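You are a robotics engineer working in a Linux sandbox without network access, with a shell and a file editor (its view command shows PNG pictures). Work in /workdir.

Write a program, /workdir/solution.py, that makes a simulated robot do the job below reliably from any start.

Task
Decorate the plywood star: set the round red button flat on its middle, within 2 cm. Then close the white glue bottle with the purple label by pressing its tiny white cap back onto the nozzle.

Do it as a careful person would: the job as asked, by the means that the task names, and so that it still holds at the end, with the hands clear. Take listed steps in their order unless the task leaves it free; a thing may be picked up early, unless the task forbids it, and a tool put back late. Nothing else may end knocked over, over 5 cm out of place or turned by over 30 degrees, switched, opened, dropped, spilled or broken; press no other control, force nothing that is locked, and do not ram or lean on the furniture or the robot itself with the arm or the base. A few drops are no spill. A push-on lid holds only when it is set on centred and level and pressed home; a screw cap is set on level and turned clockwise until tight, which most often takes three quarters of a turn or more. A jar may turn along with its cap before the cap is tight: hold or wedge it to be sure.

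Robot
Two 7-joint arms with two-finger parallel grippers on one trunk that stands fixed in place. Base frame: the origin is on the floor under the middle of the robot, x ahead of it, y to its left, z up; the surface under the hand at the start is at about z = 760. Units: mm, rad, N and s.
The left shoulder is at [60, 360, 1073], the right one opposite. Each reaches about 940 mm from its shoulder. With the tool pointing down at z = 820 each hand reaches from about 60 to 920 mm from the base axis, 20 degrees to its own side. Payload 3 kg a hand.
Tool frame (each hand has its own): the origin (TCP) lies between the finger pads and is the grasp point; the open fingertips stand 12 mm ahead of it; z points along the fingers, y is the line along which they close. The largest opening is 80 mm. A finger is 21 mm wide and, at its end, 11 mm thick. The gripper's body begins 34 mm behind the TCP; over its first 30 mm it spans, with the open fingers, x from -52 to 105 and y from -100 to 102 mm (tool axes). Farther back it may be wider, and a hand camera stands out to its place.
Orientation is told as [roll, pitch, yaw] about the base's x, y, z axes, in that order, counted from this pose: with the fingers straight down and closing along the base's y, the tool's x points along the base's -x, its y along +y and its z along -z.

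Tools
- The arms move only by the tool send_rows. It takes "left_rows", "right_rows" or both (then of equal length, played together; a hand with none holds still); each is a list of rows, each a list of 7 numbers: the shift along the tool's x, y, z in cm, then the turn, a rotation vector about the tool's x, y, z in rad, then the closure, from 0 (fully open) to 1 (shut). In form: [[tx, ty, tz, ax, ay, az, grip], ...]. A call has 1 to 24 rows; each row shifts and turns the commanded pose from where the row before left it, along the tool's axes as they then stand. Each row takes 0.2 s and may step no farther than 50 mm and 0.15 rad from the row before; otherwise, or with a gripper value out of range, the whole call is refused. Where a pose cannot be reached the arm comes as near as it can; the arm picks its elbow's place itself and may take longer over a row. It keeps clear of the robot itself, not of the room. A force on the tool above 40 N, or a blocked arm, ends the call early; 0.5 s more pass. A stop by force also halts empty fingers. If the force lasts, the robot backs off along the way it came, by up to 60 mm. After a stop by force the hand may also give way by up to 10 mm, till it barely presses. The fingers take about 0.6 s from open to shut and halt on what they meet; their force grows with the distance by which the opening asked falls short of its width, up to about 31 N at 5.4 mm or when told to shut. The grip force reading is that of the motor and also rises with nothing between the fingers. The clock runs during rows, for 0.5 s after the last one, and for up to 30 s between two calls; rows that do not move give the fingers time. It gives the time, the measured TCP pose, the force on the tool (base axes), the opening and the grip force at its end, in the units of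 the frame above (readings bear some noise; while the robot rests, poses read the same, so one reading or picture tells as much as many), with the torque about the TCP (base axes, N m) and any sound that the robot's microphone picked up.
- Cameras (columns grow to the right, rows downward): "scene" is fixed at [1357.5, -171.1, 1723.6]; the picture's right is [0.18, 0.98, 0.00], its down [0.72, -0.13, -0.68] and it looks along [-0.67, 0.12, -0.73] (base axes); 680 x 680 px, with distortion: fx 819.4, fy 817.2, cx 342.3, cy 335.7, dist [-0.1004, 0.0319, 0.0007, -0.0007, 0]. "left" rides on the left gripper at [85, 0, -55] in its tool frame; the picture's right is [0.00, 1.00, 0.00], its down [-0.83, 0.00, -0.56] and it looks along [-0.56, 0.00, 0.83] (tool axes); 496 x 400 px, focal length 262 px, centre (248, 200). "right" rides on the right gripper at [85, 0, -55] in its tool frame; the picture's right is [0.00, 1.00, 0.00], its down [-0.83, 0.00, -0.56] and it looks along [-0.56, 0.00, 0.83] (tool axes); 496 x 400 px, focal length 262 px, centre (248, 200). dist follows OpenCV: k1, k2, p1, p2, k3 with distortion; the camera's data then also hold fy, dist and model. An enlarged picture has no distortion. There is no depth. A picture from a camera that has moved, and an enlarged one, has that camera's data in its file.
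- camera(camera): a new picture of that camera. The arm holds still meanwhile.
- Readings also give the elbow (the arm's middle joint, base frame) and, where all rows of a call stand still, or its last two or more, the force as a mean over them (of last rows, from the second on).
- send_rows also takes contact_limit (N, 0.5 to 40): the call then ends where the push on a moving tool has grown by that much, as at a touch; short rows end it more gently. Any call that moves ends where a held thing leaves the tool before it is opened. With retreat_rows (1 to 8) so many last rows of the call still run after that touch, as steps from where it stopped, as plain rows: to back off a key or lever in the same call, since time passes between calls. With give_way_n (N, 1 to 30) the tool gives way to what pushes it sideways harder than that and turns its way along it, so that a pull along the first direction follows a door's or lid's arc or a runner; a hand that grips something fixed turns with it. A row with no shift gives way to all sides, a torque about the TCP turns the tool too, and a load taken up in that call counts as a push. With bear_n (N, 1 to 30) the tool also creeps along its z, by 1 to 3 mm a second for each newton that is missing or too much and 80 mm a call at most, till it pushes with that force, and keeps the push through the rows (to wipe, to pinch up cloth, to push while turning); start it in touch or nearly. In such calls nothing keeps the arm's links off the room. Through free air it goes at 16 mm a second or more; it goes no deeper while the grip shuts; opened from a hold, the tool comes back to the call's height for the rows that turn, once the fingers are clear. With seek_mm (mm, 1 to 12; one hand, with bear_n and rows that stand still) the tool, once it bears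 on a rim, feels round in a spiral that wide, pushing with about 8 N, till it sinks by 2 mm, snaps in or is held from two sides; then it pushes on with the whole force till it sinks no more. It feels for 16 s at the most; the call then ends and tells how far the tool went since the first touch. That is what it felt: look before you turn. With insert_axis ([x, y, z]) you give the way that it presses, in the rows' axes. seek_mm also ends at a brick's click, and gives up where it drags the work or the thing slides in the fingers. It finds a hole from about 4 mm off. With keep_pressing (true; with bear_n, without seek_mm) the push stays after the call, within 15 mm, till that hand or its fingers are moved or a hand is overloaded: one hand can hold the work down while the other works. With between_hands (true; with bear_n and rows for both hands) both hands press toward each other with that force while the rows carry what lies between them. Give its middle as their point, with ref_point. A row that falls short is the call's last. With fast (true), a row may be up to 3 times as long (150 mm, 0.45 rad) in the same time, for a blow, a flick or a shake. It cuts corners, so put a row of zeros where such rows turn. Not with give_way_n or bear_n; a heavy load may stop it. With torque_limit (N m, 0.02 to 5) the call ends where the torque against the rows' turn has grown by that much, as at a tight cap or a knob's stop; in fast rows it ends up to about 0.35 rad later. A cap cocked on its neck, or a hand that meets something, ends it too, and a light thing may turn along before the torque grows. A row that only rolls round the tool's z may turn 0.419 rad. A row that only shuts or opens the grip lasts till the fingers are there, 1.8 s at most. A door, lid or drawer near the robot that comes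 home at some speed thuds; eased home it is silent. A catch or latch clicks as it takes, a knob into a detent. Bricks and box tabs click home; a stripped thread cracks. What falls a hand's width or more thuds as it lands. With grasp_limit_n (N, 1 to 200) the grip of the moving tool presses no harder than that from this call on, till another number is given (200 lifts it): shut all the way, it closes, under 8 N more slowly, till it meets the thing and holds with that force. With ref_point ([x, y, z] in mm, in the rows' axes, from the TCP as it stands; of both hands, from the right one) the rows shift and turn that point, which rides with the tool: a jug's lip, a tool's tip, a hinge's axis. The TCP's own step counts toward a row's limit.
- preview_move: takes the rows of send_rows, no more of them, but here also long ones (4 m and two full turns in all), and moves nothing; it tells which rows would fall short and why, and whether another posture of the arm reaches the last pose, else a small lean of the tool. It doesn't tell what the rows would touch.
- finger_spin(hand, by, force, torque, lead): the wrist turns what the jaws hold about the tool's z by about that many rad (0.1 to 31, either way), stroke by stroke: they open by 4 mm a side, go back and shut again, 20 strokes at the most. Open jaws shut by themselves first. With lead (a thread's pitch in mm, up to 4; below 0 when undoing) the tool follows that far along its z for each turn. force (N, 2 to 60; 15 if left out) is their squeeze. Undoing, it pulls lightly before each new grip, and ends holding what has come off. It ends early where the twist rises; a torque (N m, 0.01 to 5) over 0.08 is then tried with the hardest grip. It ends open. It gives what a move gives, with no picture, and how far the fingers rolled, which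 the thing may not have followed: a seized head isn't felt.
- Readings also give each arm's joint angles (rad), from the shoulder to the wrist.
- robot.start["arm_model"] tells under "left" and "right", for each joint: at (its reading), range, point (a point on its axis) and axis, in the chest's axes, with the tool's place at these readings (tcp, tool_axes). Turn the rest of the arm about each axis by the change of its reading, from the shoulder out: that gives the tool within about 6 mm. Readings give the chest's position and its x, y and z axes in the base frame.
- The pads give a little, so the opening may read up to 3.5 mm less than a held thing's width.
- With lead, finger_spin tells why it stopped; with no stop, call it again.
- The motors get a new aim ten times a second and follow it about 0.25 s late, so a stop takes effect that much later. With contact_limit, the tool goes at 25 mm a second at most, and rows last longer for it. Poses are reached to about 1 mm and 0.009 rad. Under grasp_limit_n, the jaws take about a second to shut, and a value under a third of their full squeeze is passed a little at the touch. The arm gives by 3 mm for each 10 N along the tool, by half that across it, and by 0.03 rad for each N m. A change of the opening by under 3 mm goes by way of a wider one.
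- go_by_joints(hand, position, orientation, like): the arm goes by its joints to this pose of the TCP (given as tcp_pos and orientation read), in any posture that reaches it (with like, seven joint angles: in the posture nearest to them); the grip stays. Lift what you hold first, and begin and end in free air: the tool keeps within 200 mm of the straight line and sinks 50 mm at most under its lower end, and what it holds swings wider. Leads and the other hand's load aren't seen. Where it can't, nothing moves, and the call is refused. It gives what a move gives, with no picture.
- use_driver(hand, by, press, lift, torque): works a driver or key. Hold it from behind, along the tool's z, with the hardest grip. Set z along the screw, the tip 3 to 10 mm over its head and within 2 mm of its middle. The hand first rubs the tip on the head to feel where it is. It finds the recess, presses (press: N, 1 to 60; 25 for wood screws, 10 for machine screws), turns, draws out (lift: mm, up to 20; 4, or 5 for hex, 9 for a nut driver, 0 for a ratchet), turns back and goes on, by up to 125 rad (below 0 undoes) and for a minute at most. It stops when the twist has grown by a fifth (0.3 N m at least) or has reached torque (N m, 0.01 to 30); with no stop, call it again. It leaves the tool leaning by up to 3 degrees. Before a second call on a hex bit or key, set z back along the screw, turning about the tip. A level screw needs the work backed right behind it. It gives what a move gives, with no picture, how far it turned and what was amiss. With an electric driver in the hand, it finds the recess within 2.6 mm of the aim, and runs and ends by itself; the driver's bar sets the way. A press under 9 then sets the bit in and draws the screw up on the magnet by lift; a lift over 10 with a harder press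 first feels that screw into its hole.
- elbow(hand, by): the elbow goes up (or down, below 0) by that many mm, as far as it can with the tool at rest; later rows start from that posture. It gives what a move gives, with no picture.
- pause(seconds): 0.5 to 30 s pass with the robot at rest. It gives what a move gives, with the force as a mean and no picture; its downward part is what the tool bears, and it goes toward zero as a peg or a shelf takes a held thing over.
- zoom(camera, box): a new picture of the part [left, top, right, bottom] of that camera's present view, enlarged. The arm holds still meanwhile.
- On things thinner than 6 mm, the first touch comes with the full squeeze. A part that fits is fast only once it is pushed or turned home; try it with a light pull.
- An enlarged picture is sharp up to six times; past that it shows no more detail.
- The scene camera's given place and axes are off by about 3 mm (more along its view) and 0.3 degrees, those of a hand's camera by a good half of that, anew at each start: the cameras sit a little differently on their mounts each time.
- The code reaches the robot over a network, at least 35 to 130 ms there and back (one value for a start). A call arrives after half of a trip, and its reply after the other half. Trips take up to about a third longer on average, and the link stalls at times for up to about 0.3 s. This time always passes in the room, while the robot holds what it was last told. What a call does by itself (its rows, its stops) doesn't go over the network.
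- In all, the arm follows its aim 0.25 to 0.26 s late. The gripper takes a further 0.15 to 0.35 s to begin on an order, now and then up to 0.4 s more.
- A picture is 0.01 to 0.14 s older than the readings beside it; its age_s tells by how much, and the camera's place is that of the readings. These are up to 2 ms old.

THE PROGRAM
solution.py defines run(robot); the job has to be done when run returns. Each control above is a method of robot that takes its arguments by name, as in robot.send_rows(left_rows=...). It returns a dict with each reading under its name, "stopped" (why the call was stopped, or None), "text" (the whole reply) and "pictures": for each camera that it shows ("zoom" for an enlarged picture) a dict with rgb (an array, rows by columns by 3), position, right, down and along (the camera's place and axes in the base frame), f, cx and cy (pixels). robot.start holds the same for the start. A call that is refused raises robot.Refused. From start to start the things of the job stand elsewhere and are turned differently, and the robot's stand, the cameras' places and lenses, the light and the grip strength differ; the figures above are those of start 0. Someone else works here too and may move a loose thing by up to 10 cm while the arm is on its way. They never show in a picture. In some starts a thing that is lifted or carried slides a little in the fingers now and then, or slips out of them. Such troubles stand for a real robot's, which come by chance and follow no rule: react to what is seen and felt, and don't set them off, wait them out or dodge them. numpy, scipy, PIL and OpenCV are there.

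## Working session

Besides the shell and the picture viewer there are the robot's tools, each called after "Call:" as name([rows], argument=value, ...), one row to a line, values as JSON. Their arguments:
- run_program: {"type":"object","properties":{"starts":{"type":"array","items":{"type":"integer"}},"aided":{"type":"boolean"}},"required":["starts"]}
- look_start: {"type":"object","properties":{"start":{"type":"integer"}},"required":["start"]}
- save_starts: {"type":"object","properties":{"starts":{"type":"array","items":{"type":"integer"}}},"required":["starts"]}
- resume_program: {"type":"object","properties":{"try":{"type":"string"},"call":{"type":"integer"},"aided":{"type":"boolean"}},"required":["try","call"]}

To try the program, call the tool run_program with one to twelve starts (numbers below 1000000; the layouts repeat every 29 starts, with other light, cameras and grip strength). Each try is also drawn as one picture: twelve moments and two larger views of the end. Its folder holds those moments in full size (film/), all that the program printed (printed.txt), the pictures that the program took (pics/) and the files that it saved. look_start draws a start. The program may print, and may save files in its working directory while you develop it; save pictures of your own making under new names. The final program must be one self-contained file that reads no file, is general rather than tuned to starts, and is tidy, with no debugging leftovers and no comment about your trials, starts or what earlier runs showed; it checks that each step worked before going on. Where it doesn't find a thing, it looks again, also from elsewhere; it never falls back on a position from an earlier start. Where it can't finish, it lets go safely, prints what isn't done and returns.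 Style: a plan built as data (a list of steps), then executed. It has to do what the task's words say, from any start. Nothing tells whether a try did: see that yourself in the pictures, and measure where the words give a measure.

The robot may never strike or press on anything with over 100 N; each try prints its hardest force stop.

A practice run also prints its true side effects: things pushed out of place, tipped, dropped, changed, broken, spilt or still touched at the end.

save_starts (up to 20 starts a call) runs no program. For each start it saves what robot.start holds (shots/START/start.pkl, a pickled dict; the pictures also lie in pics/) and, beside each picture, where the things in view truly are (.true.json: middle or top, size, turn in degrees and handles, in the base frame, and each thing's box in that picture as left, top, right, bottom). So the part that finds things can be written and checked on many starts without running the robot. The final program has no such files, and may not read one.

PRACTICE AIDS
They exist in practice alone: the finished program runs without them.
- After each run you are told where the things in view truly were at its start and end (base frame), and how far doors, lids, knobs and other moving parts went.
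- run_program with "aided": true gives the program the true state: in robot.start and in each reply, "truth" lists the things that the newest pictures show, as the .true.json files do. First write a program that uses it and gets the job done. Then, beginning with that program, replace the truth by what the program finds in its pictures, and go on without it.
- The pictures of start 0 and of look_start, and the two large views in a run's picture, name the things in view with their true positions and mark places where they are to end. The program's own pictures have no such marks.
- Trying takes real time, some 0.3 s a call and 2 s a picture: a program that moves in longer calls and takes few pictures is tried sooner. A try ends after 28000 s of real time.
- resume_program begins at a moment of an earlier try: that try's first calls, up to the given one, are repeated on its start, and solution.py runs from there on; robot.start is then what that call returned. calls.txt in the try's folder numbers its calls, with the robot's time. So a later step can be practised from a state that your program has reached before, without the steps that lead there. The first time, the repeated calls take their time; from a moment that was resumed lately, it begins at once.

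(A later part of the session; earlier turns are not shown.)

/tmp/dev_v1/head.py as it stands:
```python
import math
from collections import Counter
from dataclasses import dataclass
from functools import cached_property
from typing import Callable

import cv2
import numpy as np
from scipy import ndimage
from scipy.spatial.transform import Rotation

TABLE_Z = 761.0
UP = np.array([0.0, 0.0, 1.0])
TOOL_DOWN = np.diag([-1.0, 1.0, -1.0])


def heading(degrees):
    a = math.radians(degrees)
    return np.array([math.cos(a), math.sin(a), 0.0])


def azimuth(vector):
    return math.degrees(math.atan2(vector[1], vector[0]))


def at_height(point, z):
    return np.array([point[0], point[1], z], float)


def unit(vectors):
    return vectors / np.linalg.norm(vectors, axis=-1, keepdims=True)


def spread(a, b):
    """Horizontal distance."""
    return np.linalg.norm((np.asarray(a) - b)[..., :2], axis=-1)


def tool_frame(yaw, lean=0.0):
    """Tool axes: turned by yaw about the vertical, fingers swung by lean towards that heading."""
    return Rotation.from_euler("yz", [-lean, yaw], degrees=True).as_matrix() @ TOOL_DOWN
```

```bash
cd /workdir && ls && ls dev && cat dev/build.sh && wc -l dev/*.py && cat dev/head.py dev/view.py
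```

```text
dev
pics
runs
shots
solution.py
start0
bare.py
base.py
bottle_exp.py
build.sh
capdata.py
data.py
debug.py
drop.py
evalbottle.py
evalcap.py
evalmeasure.py
evalnozzle.py
find.py
gather.py
gather2.py
head.py
job.py
kin.py
lib.py
looks.py
motion.py
motion_old.py
nopush.py
notes.sh
p.sh
prev.py
prof.py
resume.py
sheet.py
stress.py
view.py
#!/bin/bash
# usage: build.sh [extra dev files...]
cd /workdir/dev; cat head.py view.py find.py motion.py job.py "$@" > ../solution.py; python3 -m pyflakes ../solution.py 2>/dev/null; python3 -c "exec(open('../solution.py').read())"; wc -l ../solution.py
     8 dev/bare.py
    68 dev/base.py
    30 dev/bottle_exp.py
    16 dev/capdata.py
    16 dev/data.py
    67 dev/debug.py
    26 dev/drop.py
    26 dev/evalbottle.py
    17 dev/evalcap.py
    24 dev/evalmeasure.py
    12 dev/evalnozzle.py
   252 dev/find.py
    85 dev/gather.py
    59 dev/gather2.py
    47 dev/head.py
   767 dev/job.py
    35 dev/kin.py
    19 dev/lib.py
    18 dev/looks.py
   221 dev/motion.py
    94 dev/motion_old.py
     8 dev/nopush.py
    27 dev/prev.py
    19 dev/prof.py
    19 dev/resume.py
    10 dev/sheet.py
    28 dev/stress.py
   217 dev/view.py
  2235 total
import math
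from collections import Counter
from contextlib import suppress
from dataclasses import dataclass
from functools import cached_property
from itertools import islice
from typing import Callable

import cv2
import numpy as np
from scipy import ndimage
from scipy.spatial.transform import Rotation

TABLE_Z = 761.0
UP = np.array([0.0, 0.0, 1.0])
TOOL_DOWN = np.diag([-1.0, 1.0, -1.0])


class Setback(Exception):
    """A step has not worked out and the plan has to go back."""


def heading(degrees):
    a = math.radians(degrees)
    return np.array([math.cos(a), math.sin(a), 0.0])


def azimuth(vector):
    return math.degrees(math.atan2(vector[1], vector[0]))


def at_height(point, z):
    return np.array([point[0], point[1], z], float)


def unit(vectors):
    return vectors / np.linalg.norm(vectors, axis=-1, keepdims=True)


def spread(a, b):
    """Horizontal distance."""
    return np.linalg.norm((np.asarray(a) - b)[..., :2], axis=-1)


def tool_frame(yaw, lean=0.0):
    """Tool axes: turned by yaw about the vertical, fingers swung by lean towards that heading."""
    return Rotation.from_euler("yz", [-lean, yaw], degrees=True).as_matrix() @ TOOL_DOWN


# ---------------------------------------------------------------- pictures

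EDGE_BINS = 12


class View:
    """A picture with the place of its camera."""

    def __init__(self, picture, white=1.0, on_hand=True):
        self.picture, self.white, self.on_hand = picture, white, on_hand
        rgb = picture["rgb"]
        self.eye = np.array(picture["position"], float)
        self.axes = np.array([picture["right"], picture["down"], picture["along"]], float)
        self.focal, self.centre = picture["f"], np.array([picture["cx"], picture["cy"]])
        self.size = np.array(rgb.shape[1::-1])
        if "dist" in picture:
            lens, ideal = (np.array([[self.focal, 0, self.centre[0]], [0, fy, self.centre[1]], [0, 0, 1]])
                           for fy in (picture.get("fy", self.focal), self.focal))
            rgb = cv2.undistort(rgb, lens, np.array(picture["dist"], float), None, ideal)
        self.rgb = rgb.astype(np.float32) / np.float32(white)

    def pixel(self, points):
        local = (points - self.eye) @ self.axes.T
        return self.centre + self.focal * local[..., :2] / np.maximum(local[..., 2:], 1.0)

    def ray(self, pixels):
        flat = (pixels - self.centre) / self.focal
        return flat @ self.axes[:2] + self.axes[2]

    def on_level(self, pixels, z):
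        rays = self.ray(pixels)
        return self.eye + rays * np.asarray((z - self.eye[2]) / np.minimum(rays[..., 2], -0.05))[..., None]

    def shows(self, pixels):
        return ((pixels >= 2) & (pixels <= self.size - 3)).all(axis=-1)

    def pixels_per_mm(self, point):
        return self.focal / ((point - self.eye) @ self.axes[2])

    def read(self, image, points):
        """The image's values where the points appear, and whether they are in the picture."""
        pixels = np.rint(self.pixel(points)).astype(int)
        shown = self.shows(pixels)
        pixels[~shown] = 0
        return image[pixels[..., 1], pixels[..., 0]], shown

    def clear_of_hand(self, points):
        """Whether the sight of these points passes the camera's own fingers."""
        local = (points - self.eye) @ self.axes.T
        return (local[..., 1] < 0.24 * local[..., 2]) | (not self.on_hand)

    def repainted(self, rgb):
        view = View(self.picture, self.white, self.on_hand)
        view.rgb = rgb
        return view

    def without_lines(self, pixels):
        """The same view with bright lines thinner than this wiped out."""
        brush = cv2.getStructuringElement(cv2.MORPH_ELLIPSE, (2 * round(pixels / 2) + 1,) * 2)
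        return self.repainted(cv2.morphologyEx(self.rgb, cv2.MORPH_OPEN, brush))

    def flatten(self, grid):
        """The picture laid out on a level grid, and where the grid is in sight."""
        pixels = np.float32(self.pixel(grid))
        cell = spread(grid[0, 0], grid[0, 1]) * self.pixels_per_mm(grid.mean(axis=(0, 1)))
        rgb = cv2.remap(cv2.GaussianBlur(self.rgb, (0, 0), 0.4 * cell), pixels, None, cv2.INTER_LINEAR,
                        borderMode=cv2.BORDER_REPLICATE)
        return rgb, self.shows(pixels) & self.clear_of_hand(grid)

    @cached_property
    def brightest(self):
        return np.percentile(self.rgb.min(axis=2), 98)

    def is_white(self, rgb):
        return (np.ptp(rgb, axis=-1) < 0.2 * rgb.max(axis=-1)) & (rgb.min(axis=-1) > 0.52 * self.brightest)

    def tint(self, red, green, blue):
        return self.rgb @ np.float32([red, green, blue]) / (self.rgb.sum(axis=2) + 30)

    @cached_property
    def gradient(self):
        """Steps in relative brightness, from the colour channel that shows them best."""
        smooth = cv2.GaussianBlur(np.log(self.rgb + 25), (0, 0), 1.5)
        across, down = cv2.Sobel(smooth, -1, 1, 0) * 0.47, cv2.Sobel(smooth, -1, 0, 1) * 0.47
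        channel = np.argmax(across ** 2 + down ** 2, axis=2)[..., None]
        return [np.take_along_axis(part, channel, 2)[..., 0] for part in (across, down)]

    @cached_property
    def edges(self):
        across, down = self.gradient
        weak = max(0.03, 2.5 * np.percentile(np.hypot(across, down), 25))
        steps = [(part * 4000).astype(np.int16) for part in (across, down)]
        return cv2.Canny(*steps, weak * 4000, weak * 8000, L2gradient=True) > 0

    @cached_property
    def edge_distance(self):
        """For each direction of the edge normal: pixels to the nearest such edge."""
        normal = np.arctan2(*self.gradient[::-1]) * EDGE_BINS / np.pi
        maps = []
        for k in range(EDGE_BINS):
            off = np.abs((normal - k + EDGE_BINS / 2) % EDGE_BINS - EDGE_BINS / 2)
            maps.append(cv2.distanceTransform(np.uint8(~(self.edges & (off < 1.1))), cv2.DIST_L2, 5))
        return np.array(maps)


def white_of(picture):
    """The camera's colour cast, taking most of what it sees to be grey."""
    rgb = picture["rgb"].reshape(-1, 3).astype(float)
    rgb = rgb[(rgb.min(axis=1) > 50) & (rgb.max(axis=1) < 245)]
    return np.median(rgb / rgb.mean(axis=1, keepdims=True), axis=0) if len(rgb) > 1000 else np.ones(3)


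def level_grid(centre, half, pitch, z):
    steps = np.arange(-half, half + pitch / 2, pitch)
    x, y = np.meshgrid(centre[0] + steps, centre[1] + steps, indexing="ij")
    return np.stack([x, y, np.full_like(x, z)], axis=-1)


# ---------------------------------------------------------------- turned shapes


@dataclass(frozen=True)
class Shape:
    """A turned thing: (height, radius) along its axis, the rings that show, and the part to match."""
    profile: tuple
    rings: tuple
    lowest: float = -math.inf
    spacing: float = 0.7

    def outline(self, place, axis, eye):
        """Points and tangents of the edges seen from the eye."""
        heights, radii = np.array(self.profile, float).T
        rise = (eye - place) @ axis
        away = np.linalg.norm(eye - place - rise * axis)
        front = (eye - place - rise * axis) / away
        points, tangents = [], []
        for height, radius in self.rings:
            angle = np.arange(0, 2 * np.pi, self.spacing / radius)
            points.append(np.c_[radius * np.cos(angle), radius * np.sin(angle), np.full_like(angle, height)])
            tangents.append(np.c_[-np.sin(angle), np.cos(angle), np.zeros_like(angle)])
        for (h0, r0), (h1, r1) in zip(self.profile, self.profile[1:]):
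            slope = (r1 - r0) / (h1 - h0)
            cosine = (r0 + slope * (rise - h0)) / away
            along = np.arange(self.spacing / 2, h1 - h0, self.spacing)[:, None]
            for side in (1, -1) if abs(cosine) < 1 and h0 >= self.lowest else ():
                outward = np.array([cosine, side * math.sqrt(1 - cosine ** 2), 0.0])
                points.append(r0 * outward + h0 * UP + along * (slope * outward + UP))
                tangents.append(np.tile(slope * outward + UP, (len(along), 1)))
        points, tangents = np.vstack(points), np.vstack(tangents)
        sight = points[:, None] + unit([away, 0.0, rise] - points)[:, None] * np.geomspace(0.5, 120, 24)[:, None]
        solid = np.interp(sight[..., 2], heights, radii, left=0, right=0)
        seen = (np.hypot(sight[..., 0], sight[..., 1]) > solid - 0.15).all(axis=1)
        frame = np.array([front, np.cross(axis, front), axis])
        return place + points[seen] @ frame, tangents[seen] @ frame


BOTTLE_HEIGHT = 122.0
CAP_RADIUS, CAP_LENGTH, CAP_BORE, CAP_HOME = 4.2, 10.6, 3.15, 118.0
BOTTLE_PROFILE = ((0, 17.2), (72.5, 17.2), (79.5, 15), (85.9, 10.6), (98.5, 10.6), (98.6, 4.85), (121.2, 1.5), (122, 1))
BOTTLE_AXIS = np.array([(15, 17.2), (45, 17.2), (72, 17.2), (85, 13.0), (99, 10.6), (124, 4.5)])
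CAP_PROFILE = ((-CAP_LENGTH / 2, CAP_RADIUS), (CAP_LENGTH / 2, CAP_RADIUS))
BOTTLE = Shape(BOTTLE_PROFILE, ((1.7, 17.2), (51.5, 17.2), (64.5, 17.2), (86, 10.6), (98.5, 10.6)), spacing=2.0)
NOZZLE = Shape(BOTTLE_PROFILE, ((98.5, 10.6), (121.2, 1.5)), lowest=98.6, spacing=0.7)
NECK = Shape(BOTTLE_PROFILE[:4] + ((97.6, 10.55), (98.3, 9.7), (98.6, 4.7), (110, 3.15)), ((98.3, 9.7),), lowest=85)
TIP = Shape(((111, 3.0),) + BOTTLE_PROFILE[-2:], ((121.2, 1.5),), spacing=0.4)
CAP = Shape(CAP_PROFILE, CAP_PROFILE)
CAP_MOUTH = Shape(CAP_PROFILE, ((CAP_LENGTH / 2 + 0.01, CAP_BORE),), lowest=math.inf, spacing=0.4)
OPEN_CAP = Shape(CAP_PROFILE, CAP.rings + CAP_MOUTH.rings)


@dataclass
class Match:
    place: np.ndarray
    axis: np.ndarray
    score: float

    @property
    def upright(self):
        return abs(self.axis[2]) > 0.5


def agreement(view, shape, place, axis, shifts, tolerance):
    """For each shift of the shape: the share of its outline that lies on edges of the picture."""
    points, tangents = shape.outline(place, axis, view.eye)
    along = view.pixel(points + 0.1 * tangents) - view.pixel(points)
    bins = np.rint(np.arctan2(along[:, 0], -along[:, 1]) * EDGE_BINS / np.pi).astype(int) % EDGE_BINS
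    weights = np.linalg.norm(along, axis=1)
    pixels = np.rint(view.pixel(points + shifts[:, None])).astype(int)
    shown = view.shows(pixels)
    pixels[~shown] = 0
    width = max(1.0, tolerance * view.pixels_per_mm(points.mean(axis=0)))
    near = np.exp(-0.5 * (view.edge_distance[bins, pixels[..., 1], pixels[..., 0]] / width) ** 2)
    return (near * shown) @ weights / np.maximum(shown @ weights, 0.6 * weights.sum())


def lattice(spans, step):
    """Shifts that fill the given half-spans (vectors) about a step apart."""
    ticks = [np.linspace(-1, 1, 2 * math.ceil(np.linalg.norm(span) / step) + 1) for span in spans]
    return np.stack(np.meshgrid(*ticks), axis=-1).reshape(-1, len(spans)) @ np.array(spans)


def match_shape(views, shape, place, spans, step, axis=UP, hinge=None, swing=0.0, finest=0.25):
    """Best pose of a shape: shifted within the spans, and swung about the hinge by up to so many degrees."""
    best, turn_step = Match(np.array(place, float), axis, 0.0), 15.0
    while True:
        shifts, found = lattice(spans, step), []
        for angle in np.arange(-swing, swing + 0.01, turn_step) if swing else (0.0,):
            turned = Rotation.from_rotvec(hinge * angle, degrees=True).apply(best.axis) if swing else axis
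            scores = np.mean([agreement(v, shape, best.place, turned, shifts, 0.7 * step) for v in views], axis=0)
            found.append(Match(best.place + shifts[scores.argmax()], turned, scores.max()))
        best = max(found, key=lambda match: match.score)
        if step <= finest:
            return best
        spans = [unit(np.array(span, float)) * 1.5 * step for span in spans]
        step, swing, turn_step = step / 2, swing and turn_step, turn_step / 2
```

```bash
cd /workdir && cat dev/find.py
```

```text
# ---------------------------------------------------------------- finding the things

AHEAD, LEFT = heading(0), heading(90)
BUTTON_RADIUS, BUTTON_HEIGHT = 10.8, 4.0
STAR_TIP, STAR_NOTCH, STAR_HEIGHT = 50.0, 27.5, 4.0


def on_table(points):
    return (points[..., 0] > 200) & (points[..., 0] < 1100) & (np.abs(points[..., 1]) < 800)


def match_patch(view, tint, floor, z, pairs, turns, pitch):
    """Where a flat figure of this tint lies: pairs of points just inside and outside its edge must differ."""
    tint = cv2.GaussianBlur(tint, (0, 0), 0.8)
    rows, columns = np.nonzero(ndimage.binary_fill_holes(tint > floor))
    centres = view.on_level(np.c_[columns, rows], z)
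    centres = np.unique(np.rint(centres[on_table(centres)] / pitch), axis=0) * pitch
    if not len(centres):
        return None
    centres[:, 2] = z

    def contrast(places, turn):
        values, shown = view.read(tint, places[:, None, None] + Rotation.from_rotvec(UP * turn, degrees=True)
                                  .apply(pairs.reshape(-1, 3)).reshape(pairs.shape))
        steps = np.clip((values[..., 0] - 1.5 * values[..., 1].clip(0)) / floor, 0, 1) * shown.all(axis=-1)
        return steps.mean(axis=1)

    scores = np.array([contrast(centres, turn) for turn in turns])
    turn, place = np.unravel_index(scores.argmax(), scores.shape)
    places = centres[place] + lattice([6 * AHEAD, 6 * LEFT], 0.75)
    scores = contrast(places, turns[turn])
    return Match(places[scores > scores.max() - 0.03].mean(axis=0), heading(turns[turn]), scores.max())


def find_button(view, level=TABLE_Z):
    redness = np.minimum(view.tint(1, -1, 0), view.tint(1, 0, -1)) - np.abs(view.tint(0, 1, -1))
    pairs = np.array([[heading(a) * 8.5, heading(a) * 15.0] for a in range(0, 360, 15)])
    match = match_patch(view, redness, 0.12, level + BUTTON_HEIGHT / 2, pairs, [0.0], 2.0)
    return match if match and match.score > 0.9 else None


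def find_star(view):
    tan = np.minimum(view.tint(1, 0, -1), 2.5 * view.tint(0, 1, -1))
    corners = np.array([heading(36 * k) * (STAR_NOTCH if k % 2 else STAR_TIP) for k in range(11)])
    sides = np.diff(corners, axis=0)
    outward = unit(np.cross(sides, UP))
    pairs = np.vstack([np.stack([corners[:-1] + share * sides + gap * outward for gap in (-3.5, 3.5)], axis=1)
                       for share in (0.25, 0.5, 0.75)])
    match = match_patch(view, tan, 0.035, TABLE_Z + STAR_HEIGHT, pairs, np.arange(0, 72, 6.0), 3.0)
    return match if match and match.score > 0.82 else None


def find_bottle(view):
    """The foot of the upright bottle, looked for behind the purplest spots."""
    scale = view.pixels_per_mm(view.on_level(view.size / 2, TABLE_Z))
    purple = cv2.GaussianBlur(np.minimum(view.tint(0, -1, 1), 3 * view.tint(1, -1, 0)), (0, 0), max(1.5, 2.5 * scale))
    rows, columns = np.nonzero((purple == ndimage.maximum_filter(purple, round(40 * scale))) & (purple > 0.035))
    labels = view.on_level(np.c_[columns, rows], TABLE_Z + 27)[np.argsort(-purple[rows, columns])]
    for label in labels[on_table(labels)][:3]:
        foot = at_height(label + 12 * unit(at_height(label - view.eye, 0)), TABLE_Z + 1)
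        match = match_shape([view], BOTTLE, foot, [30 * AHEAD, 30 * LEFT], 2.0, finest=1.0)
        if match.score > 0.38:
            return match
    return None


def best_spots(grid, score, least):
    peaks = (score == ndimage.maximum_filter(score, 11)) & (score > least)
    return grid[peaks][np.argsort(-score[peaks])]


def around(image, distance):
    """The image shifted by this many cells in twelve directions."""
    return np.array([np.roll(image, np.rint(distance * heading(a)[:2]).astype(int), (0, 1)) for a in range(0, 360, 30)])


def white_spots(view, centre, half):
    """White specks of the cap's size that have a darker rim all round, the clearest first."""
    grid = level_grid(centre, half, 1.0, TABLE_Z + 6)
    rgb, shown = view.flatten(grid)
    light = np.log(rgb.min(axis=2) + 15)
    core = cv2.GaussianBlur(cv2.morphologyEx(light, cv2.MORPH_OPEN, np.ones((3, 3))), (0, 0), 1.5)
    steps = core - np.minimum(around(light, 5.5), around(light, 7))
    score = (steps / 0.15).clip(-1, 1).mean(axis=0) + 0.3 * np.sort(steps, axis=0)[2].clip(0, 1)
    return best_spots(grid, score * shown * view.is_white(cv2.GaussianBlur(rgb, (0, 0), 1.5)), 0.5)


def changed_spots(view, earlier, centre, half):
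    """Lone specks that differ between two pictures of the fixed camera, the clearest and nearest first."""
    grid = level_grid(centre, half, 2.0, TABLE_Z + 5)
    (now, shown), (before, _) = view.flatten(grid), earlier.flatten(grid)
    change = np.uint8((128 + 256 * np.log((now + 25) / (before + 25))).clip(0, 255))
    change = ((np.float32(change) - cv2.medianBlur(change, 31)) / 256).clip(-0.15, 0.15)
    change = cv2.GaussianBlur(np.abs(cv2.GaussianBlur(change, (0, 0), 1.0)).max(axis=2), (0, 0), 1.5)
    lone = change - np.maximum(around(change, 7), around(change, 10)).max(axis=0)
    return best_spots(grid, lone * shown * on_table(grid) / (1 + spread(grid, centre) / 200), 0.006)


def across_outline(view, cap, offsets):
    """The colours at 48 places round the cap's silhouette, for each offset so many mm outside it."""
    hull = cv2.convexHull(np.float32(view.pixel(CAP.outline(cap.place, cap.axis, view.eye)[0])))[:, 0]
    lengths = np.cumsum(np.linalg.norm(hull - np.roll(hull, 1, axis=0), axis=1))
    stops = np.arange(48) * lengths[-1] / 48
    points = np.column_stack([np.interp(stops, lengths, part, period=lengths[-1]) for part in hull.T])
    outward = unit(np.roll(points, -1, axis=0) - np.roll(points, 1, axis=0))[:, ::-1] * [1, -1]
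    pixels = np.float32(points + np.multiply.outer(offsets, outward) * view.pixels_per_mm(cap.place))
    smooth = cv2.GaussianBlur(view.rgb, (0, 0), 1.0)
    return cv2.remap(smooth, pixels, None, cv2.INTER_NEAREST, borderMode=cv2.BORDER_REPLICATE)


def distinctness(view, cap):
    """A bonus for a match on a white thing that has an edge all round and is joined to nothing coloured."""
    inside, outside, *beyond = across_outline(view, cap, [-0.6, 0.6, 1.2, 2.0, 3.0, 4.5])
    steps = np.abs(np.log((inside.min(axis=1) + 15) / (outside.min(axis=1) + 15)))
    faintest = ndimage.uniform_filter1d(steps, 12, mode="wrap").min()
    coloured = (np.ptp(beyond, axis=2) > 0.25 * (np.max(beyond, axis=2) + 15)).any(axis=0).mean()
    bonus = min(faintest, 0.3) - 0.5 * (steps < 0.02).mean() - 0.6 * np.clip(min(coloured, 0.65 - coloured), 0, 0.25)
    return bonus if cap.score > 0.3 and view.is_white(inside.mean(axis=0)) else -1.0


def likely_spots(view, centre):
    """The white specks around the centre, those most like the cap first."""
    flat = view.repainted(np.maximum(view.rgb, np.float32(0.4 * view.brightest)))
    poses = [(OPEN_CAP, UP), (CAP, UP)] + [(CAP, heading(a)) for a in np.arange(0, 180, 22.5)]

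    def likeness(spot):
        matches = [match_shape([flat], shape, spot, [5 * AHEAD, 5 * LEFT], 0.7, axis, finest=0.7)
                   for shape, axis in poses]
        return max(0.0, *(match.score + distinctness(flat, match) for match in matches))

    return sorted(white_spots(view, centre, 150)[:30], key=likeness, reverse=True)


def find_cap(view, place, level, leeway, like=None):
    """The cap near this place: standing either way up or lying any way round, or else much like an earlier match."""
    smooth = view.without_lines(1.6 * view.pixels_per_mm(place))
    rimmed, plain = (view.repainted(np.maximum(v.rgb, np.float32(0.4 * smooth.brightest))) for v in (view, smooth))
    spans, step = ([8 * AHEAD, 8 * LEFT], 0.5) if like else ([16 * AHEAD, 16 * LEFT], 1.0)
    matches = []
    if not like or like.upright:
        middle = at_height(place, level + 1 + CAP_LENGTH / 2)
        matches = [match_shape([plain], CAP, middle, spans, step), match_shape([rimmed], OPEN_CAP, middle, spans, step)]
        matches[0].score -= 0.1
    if not like or not like.upright:
        middle = at_height(place, level + 1 + CAP_RADIUS)
        axes = [like.axis] if like else map(heading, range(0, 180, 45))
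        matches += [match_shape([plain], CAP, middle, spans, step, axis, UP, 15) for axis in axes]
    for match in matches:
        match.score += distinctness(view, match)
    best = max(matches, key=lambda match: match.score)
    return best if best.score + leeway > (0.36 if like else 0.45) else None


def shows_bore(view, cap):
    """Whether the end that the cap's axis points to is the open one: a bright rim round a darker middle."""
    side = unit(np.cross(cap.axis, cap.place - view.eye))
    circle = Rotation.from_rotvec(np.outer(range(0, 360, 20), cap.axis), degrees=True).apply(side)
    faces = cap.place + CAP_LENGTH / 2 * cap.axis + lattice([0.8 * side, 1.6 * cap.axis], 0.4)[:, None]
    middle, rim = (np.percentile(view.read(view.rgb.mean(axis=2), faces + radius * circle)[0], 25, axis=1)
                   for radius in (1.6, 3.7))
    return (middle / (rim + 1)).min() < 0.56


def find_held_cap(views, tcp, axes):
    """The cap between the fingers: roughly, favouring a bright top near the middle of the pads, then exactly."""
    up, across, forward = axes.T
    middle, spans = tcp + 7 * forward, [9 * up, 6 * across, 10 * forward][:1 + len(views)]
    rim = CAP_LENGTH / 2 * up + 3.4 * np.array([across, -across, forward, -forward])
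    shifts, rough = lattice(spans, 0.8), []
    for turn in Rotation.from_rotvec(np.outer(range(-45, 46, 15), across), degrees=True):
        scores = -0.001 * (shifts ** 2).sum(axis=1)
        for view in views:
            light = view.read(view.rgb.min(axis=2) / view.brightest, middle + shifts[:, None] + turn.apply(rim))[0]
            fit = agreement(view, CAP, middle, turn.apply(up), shifts, 0.56)
            scores += (fit + 0.6 * light.mean(axis=1)) / len(views)
        rough.append(Match(middle + shifts[scores.argmax()], turn.apply(up), scores.max()))
    best = max(rough, key=lambda match: match.score)
    cap = match_shape(views, CAP, best.place, unit(np.array(spans)), 1.0, best.axis, across, 15)
    return cap if cap.score > 0.3 else None


def find_cap_on(view, foot, leeway):
    """How far the cap on the nozzle stands above its home; None if the bare nozzle fits better by the leeway."""
    across, along = unit(np.cross(view.axes[2], UP)), unit(at_height(view.axes[2], 0))
    neck = match_shape([view], NECK, foot, [8 * across, 8 * along], 0.6)
    if neck.score < 0.25:
        raise Setback("the bottle's neck is not in sight")
    cap = match_shape([view], CAP, neck.place + (CAP_HOME + 2) * UP, [1.5 * across, 5 * UP], 0.5)
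    tip = match_shape([view], TIP, neck.place, [1.0 * across, 1.0 * UP], 0.5)
    return cap.place[2] - neck.place[2] - CAP_HOME if cap.score + leeway > tip.score else None


# ---------------------------------------------------------------- what else is on the table

LOW_THINGS = TABLE_Z + 28


def tall_points(views):
    """Edge points that stand well above the table, from pictures taken a little apart."""
    levels = TABLE_Z + np.arange(-8.0, 200.0, 4.0)
    size = tuple(views[0].size)
    corners = np.float32([[0, 0], [size[0], 0], [size[0], size[1] / 2], [0, size[1] / 2]])
    pixels = np.stack(np.meshgrid(np.arange(size[0]), np.arange(size[1])), axis=-1)
    details = []
    for view in views:
        light = cv2.GaussianBlur(np.log(view.rgb.mean(axis=2) + 25), (0, 0), 0.8)
        details.append(light - cv2.GaussianBlur(light, (0, 0), 4))
    points = []
    for view, detail in zip(views, details):
        chosen = view.edges & view.clear_of_hand(view.on_level(pixels, TABLE_Z))
        costs = np.zeros((len(levels), chosen.sum()))
        for other, other_detail in zip(views, details):
            for k, z in enumerate(levels if other is not view else ()):
                warp = cv2.getPerspectiveTransform(corners, np.float32(other.pixel(view.on_level(corners, z))))
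                moved = cv2.warpPerspective(other_detail, warp, size, flags=cv2.INTER_LINEAR | cv2.WARP_INVERSE_MAP)
                misfit, energy = (cv2.blur(a, (9, 9))[chosen] for a in ((moved - detail) ** 2, moved ** 2 + detail ** 2))
                costs[k] += misfit / (energy + 5e-5) / (len(views) - 1)
        least, heights = costs.min(axis=0), levels[costs.argmin(axis=0)]
        rival = np.where(np.abs(levels[:, None] - heights) > 18, costs, 1.0).min(axis=0)
        sure = (least < 0.25) & (rival > 1.5 * least + 0.05) & (heights > LOW_THINGS)
        points.append(view.on_level(pixels[chosen][sure], heights[sure]))
    cells, counts = np.unique(np.rint(np.vstack(points) / 8) * 8, axis=0, return_counts=True)
    cells = cells[(counts >= 5) & on_table(cells)]
    return cells[(np.linalg.norm(cells[:, None] - cells, axis=2) < 20).sum(axis=1) >= 3]


class Ground:
    """How much each spot looks like a thing (1) rather than bare mat, paper or table top (0)."""

    def __init__(self, views, centre, half, bottle=None):
        grid = level_grid(centre, half, 1.0, TABLE_Z + 3)
        self.corner, self.map = grid[0, 0], np.ones(grid.shape[:2])
        for view in views:
            view = view.without_lines(2.0 * view.pixels_per_mm(centre))
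            rgb, shown = view.read(np.uint8(view.rgb.clip(0, 255)), grid)
            fine, broad = (cv2.medianBlur(rgb, size) + 25.0 for size in (5, 41))
            contrast = np.abs(np.log(fine / broad)).max(axis=2) / 0.35
            colour = (np.ptp(fine, axis=2) / fine.sum(axis=2) - 0.05) / 0.03
            rims = view.read(ndimage.distance_transform_edt(~view.edges), grid)[0] < 2 * view.pixels_per_mm(centre)
            rims &= broad.mean(axis=2) > 0.6 * np.percentile(broad, 95)
            things = ndimage.maximum_filter(np.maximum(np.maximum(contrast, colour).clip(0, 1) ** 2, 0.4 * rims), 4)
            sights = unit(grid - view.eye)
            for height, radius in () if bottle is None else BOTTLE_AXIS:
                shown &= np.linalg.norm(np.cross(sights, bottle + height * UP - view.eye), axis=2) > radius + 5
            self.map = np.minimum(self.map, np.where(shown & view.clear_of_hand(grid), things, 1.0))
        self.map = ndimage.grey_opening(self.map, 6)

    def clutter(self, points):
        cells = np.moveaxis((points - self.corner)[..., :2], -1, 0)
        return ndimage.map_coordinates(self.map, cells, order=0, cval=1.0)
```

```bash
cd /workdir && cat dev/motion.py
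```

```text
# ---------------------------------------------------------------- arms and cameras

CAMERA_IN_TOOL = np.array([85.0, 0.0, -55.0])
SIGHT_IN_TOOL = np.array([-0.563, 0.0, 0.826])
FINGER_LENGTH, FINGER_WIDTH, FINGER_THICKNESS = 12.0, 21.0, 11.0
HAND_BOXES = np.array([[[-35, -103, -250], [35, 103, -34]],
                       [[-55, -30, -250], [108, 30, -34]],
                       [[-12, -45, -34], [12, 45, FINGER_LENGTH]]], float)
TOUCHED, SLIPPED, FELL_SHORT = "as much as was asked", "left the tool", "the arm fell short"


@dataclass(frozen=True)
class Hold:
    """How a thing is taken: the opening before, the widths that mean it is held, the fingertips' gap to the table."""
    thing: str
    opening: float
    least: float
    most: float
    gap: float = 0.0


def hand_gaps(points, tcp, axes):
    """Distance of each point from the hand; below zero inside it."""
    local = ((points - tcp) @ axes)[..., None, :]
    return np.maximum(HAND_BOXES[:, 0] - local, local - HAND_BOXES[:, 1]).max(axis=-1).min(axis=-1)


def pinch_pose(place, level, yaw, lean):
    """The TCP at which the fingertips touch the level with a small thing at this place between them."""
    axes = tool_frame(yaw, lean)
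    pinch = axes @ [6.5 * np.sign(lean), 0.0, 9.0]
    return at_height(place - pinch, level + FINGER_LENGTH * abs(axes[2, 2]) + FINGER_WIDTH / 2 * abs(axes[2, 0]))


class Camera:
    def __init__(self, robot, name, arm=None):
        self.robot, self.name, self.arm = robot, name, arm
        picture = robot.start["pictures"][name]
        self.white = white_of(picture)
        self.first = View(picture, self.white, arm is not None)
        self.first_pose = (arm.position, arm.axes) if arm else None

    def picture(self):
        return View(self.robot.camera(camera=self.name)["pictures"][self.name], self.white, self.first.on_hand)

    def close_up(self, point, half):
        """An enlarged picture that reaches this many mm to each side of the point."""
        if self.arm:
            point = self.first_pose[0] + self.first_pose[1] @ self.arm.axes.T @ (point - self.arm.position)
        size = self.first.size
        reach = np.clip(half * self.first.pixels_per_mm(point), size[1] / 14, size[1] / 2)
        middle = self.first.pixel(point).clip(reach, size - reach)
        box = [int(v) for v in (*(middle - reach), *(middle + reach))]
        return View(self.robot.zoom(camera=self.name, box=box)["pictures"]["zoom"], self.white, self.first.on_hand)


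class Arm:
    """One arm, moved in straight lines. Its aim is the commanded pose, as far as that can be told."""

    def __init__(self, robot, name, side):
        self.robot, self.name, self.side = robot, name, side
        self.reply, self.heard = robot.start, ""
        self.shoulder = np.array(robot.start["chest position"]) + [60.0, 360.0 * side, 0.0]
        self.rest = np.array([430.0, 450.0 * side, 1060.0])
        self.camera = Camera(robot, name, self)
        self.closure, self.yaw = 0.0, 0.0
        self._adopt_measured_pose()

    @property
    def position(self):
        return np.array(self.reply[self.name + "_tcp_pos"], float)

    @property
    def axes(self):
        return Rotation.from_euler("xyz", self.reply[self.name + "_orientation"]).as_matrix() @ TOOL_DOWN

    @property
    def width(self):
        return self.reply[self.name + "_grip_width"]

    @property
    def load(self):
        return self.reply[self.name + "_ft_force"][2]

    @property
    def holds(self):
        return self.closure == 1.0 and self.width > 4.0

    @property
    def stance(self):
        """Place and posture of the hand, without its height."""
        return *self.aim[:2], self.yaw, self.lean

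    @property
    def sideways(self):
        return self.lean < -45

    def bearing(self, point):
        return azimuth(point - self.shoulder)

    def serves(self, point):
        """Whether the point lies on the part of the table, ahead and inwards, that this arm works on."""
        return 300 < spread(point, self.shoulder) < 900 and -50 < self.side * self.bearing(point) < 15

    def twist(self, point, yaw):
        """How far this yaw over the point is from the middle of the wrist's range."""
        return abs(yaw - self.bearing(point) + 44 * self.side)

    def yaws(self, point, start, every, most_twist=156):
        """The yaws, so many degrees apart, that the wrist can take over this point."""
        return [yaw for yaw in start + np.arange(-720, 721, every) if self.twist(point, yaw) < most_twist]

    def reaches(self, tcp, yaw, lean, spare=0.0):
        forward = tool_frame(yaw, lean)[:, 2]
        wrist = tcp - 207 * forward - self.shoulder
        along = wrist @ forward
        return math.hypot(along, np.linalg.norm(wrist - along * forward) - 88) < 710 - spare

    def within_reach(self, tcp, yaw, lean, spare=0.0):
        """The point itself, or the nearest one towards the shoulder that the hand can get to."""
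        while not self.reaches(tcp, yaw, lean, spare):
            tcp = tcp - 5 * heading(self.bearing(tcp))
        return tcp

    def _adopt_measured_pose(self):
        self.aim, self.aim_axes = self.position, self.axes
        self.yaw += (azimuth(np.cross(self.aim_axes[:, 1], UP)) - self.yaw + 180) % 360 - 180
        self.lean = math.degrees(math.atan2(self.aim_axes[:, 2] @ heading(self.yaw), -self.aim_axes[2, 2]))

    def _send(self, rows, **options):
        rows = [[float(value) for value in (*row, self.closure)] for row in rows]
        self.reply = self.robot.send_rows(**{self.name + "_rows": rows}, **options)
        self.heard += self.reply.get("heard") or ""
        return self.reply["stopped"] or ""

    def _follow(self, goal, posture, step, options):
        """Send the rows of a straight move. Gives the reason if it ends early."""
        start, begin = self.aim, np.array([self.yaw, self.lean])
        way, swing = goal - start, posture - begin
        askew = Rotation.from_matrix(self.aim_axes @ tool_frame(*begin).T).as_rotvec()
        turning = np.linalg.norm(swing) + math.degrees(np.linalg.norm(askew))
        count = math.ceil(max(1, np.linalg.norm(way) / step, turning / 7))
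        for first in range(0, count, 24):
            rows, yaw_before = [], self.yaw
            for share in np.arange(first + 1, min(first + 24, count) + 1) / count:
                self.yaw, self.lean = begin + share * swing
                point = start + share * way
                axes = Rotation.from_rotvec((1 - share) * askew).as_matrix() @ tool_frame(self.yaw, self.lean)
                turn = Rotation.from_matrix(self.aim_axes.T @ axes).as_rotvec()
                rows.append([*((point - self.aim) @ self.aim_axes / 10), *turn])
                self.aim, self.aim_axes = point, axes
            stopped = self._send(rows, **options)
            if TOUCHED in stopped:
                self.aim = start + unit(way) * ((self.position - start) @ unit(way))
                return stopped
            offset, slant = self.position - self.aim, Rotation.from_matrix(self.axes @ self.aim_axes.T).as_rotvec()
            if stopped or np.linalg.norm(offset) > 8 + 0.4 * max(0.0, self.load) or np.linalg.norm(slant) > 0.08:
                self.yaw = (yaw_before + self.yaw) / 2
                self._adopt_measured_pose()
                return stopped or FELL_SHORT
            if np.linalg.norm(way) > 50 and not options:
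                self.aim = self.aim + 0.5 * offset
                self.aim_axes = Rotation.from_rotvec(0.3 * slant).as_matrix() @ self.aim_axes
        return ""

    def move(self, goal, yaw=None, lean=None, step=35.0, touch=None):
        """Go in a straight line, so many mm a row. True if a push of `touch` newtons ended the move."""
        posture = np.array([self.yaw if yaw is None else yaw, self.lean if lean is None else lean])
        options, held = {} if touch is None else {"contact_limit": float(touch)}, self.holds
        for _ in range(3):
            stopped = self._follow(np.array(goal, float), posture, step, options)
            if not stopped or TOUCHED in stopped:
                return bool(stopped)
            if stopped != FELL_SHORT and (held or SLIPPED not in stopped):
                break
        raise Setback(stopped)

    def settle(self, goal):
        """Go to the goal and correct what the readings show to be left over sideways."""
        self.move(self.aim + goal - self.position, step=4)
        for _ in range(4):
            if spread(self.position, goal) < 0.4:
                break
            self.move(self.aim + 0.7 * at_height(goal - self.position, 0))

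    def feel_down(self, expected):
        """Lower the hand, ever slower, till it touches. Gives the height of the touch over the expected one."""
        for above, step, touch in ((25, 5.0, 6.0), (5, 2.0, 3.0), (-7, 0.6, 2.5)):
            goal = at_height(self.aim, expected + above)
            if self.aim[2] > goal[2] and self.move(goal, step=step, touch=touch):
                return self.position[2] - expected
        raise Setback("the hand met nothing to rest on")

    def ease_off(self, step):
        """Lift the hand by small steps till it no longer presses down."""
        for _ in range(6):
            self.move(self.aim + (step + 0.15 * max(0.0, self.load - 2.5)) * UP)
            if self.load < 2.5:
                return

    def open(self, width):
        self.closure = 1 - width / 80
        self._send([np.zeros(6)])

    def grip(self, force):
        self.closure = 1.0
        self._send([np.zeros(6)], grasp_limit_n=float(force))

    def has(self, hold):
        return self.holds and hold.least < self.width < hold.most

    def expect(self, hold):
        if not self.has(hold):
            raise Setback(f"the {hold.thing} is not in the fingers")

    def take_stock(self):
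        """Stand still, so that the fingers close on whatever is left in them, and go on from the measured pose."""
        self._send([np.zeros(6)])
        self._adopt_measured_pose()
```

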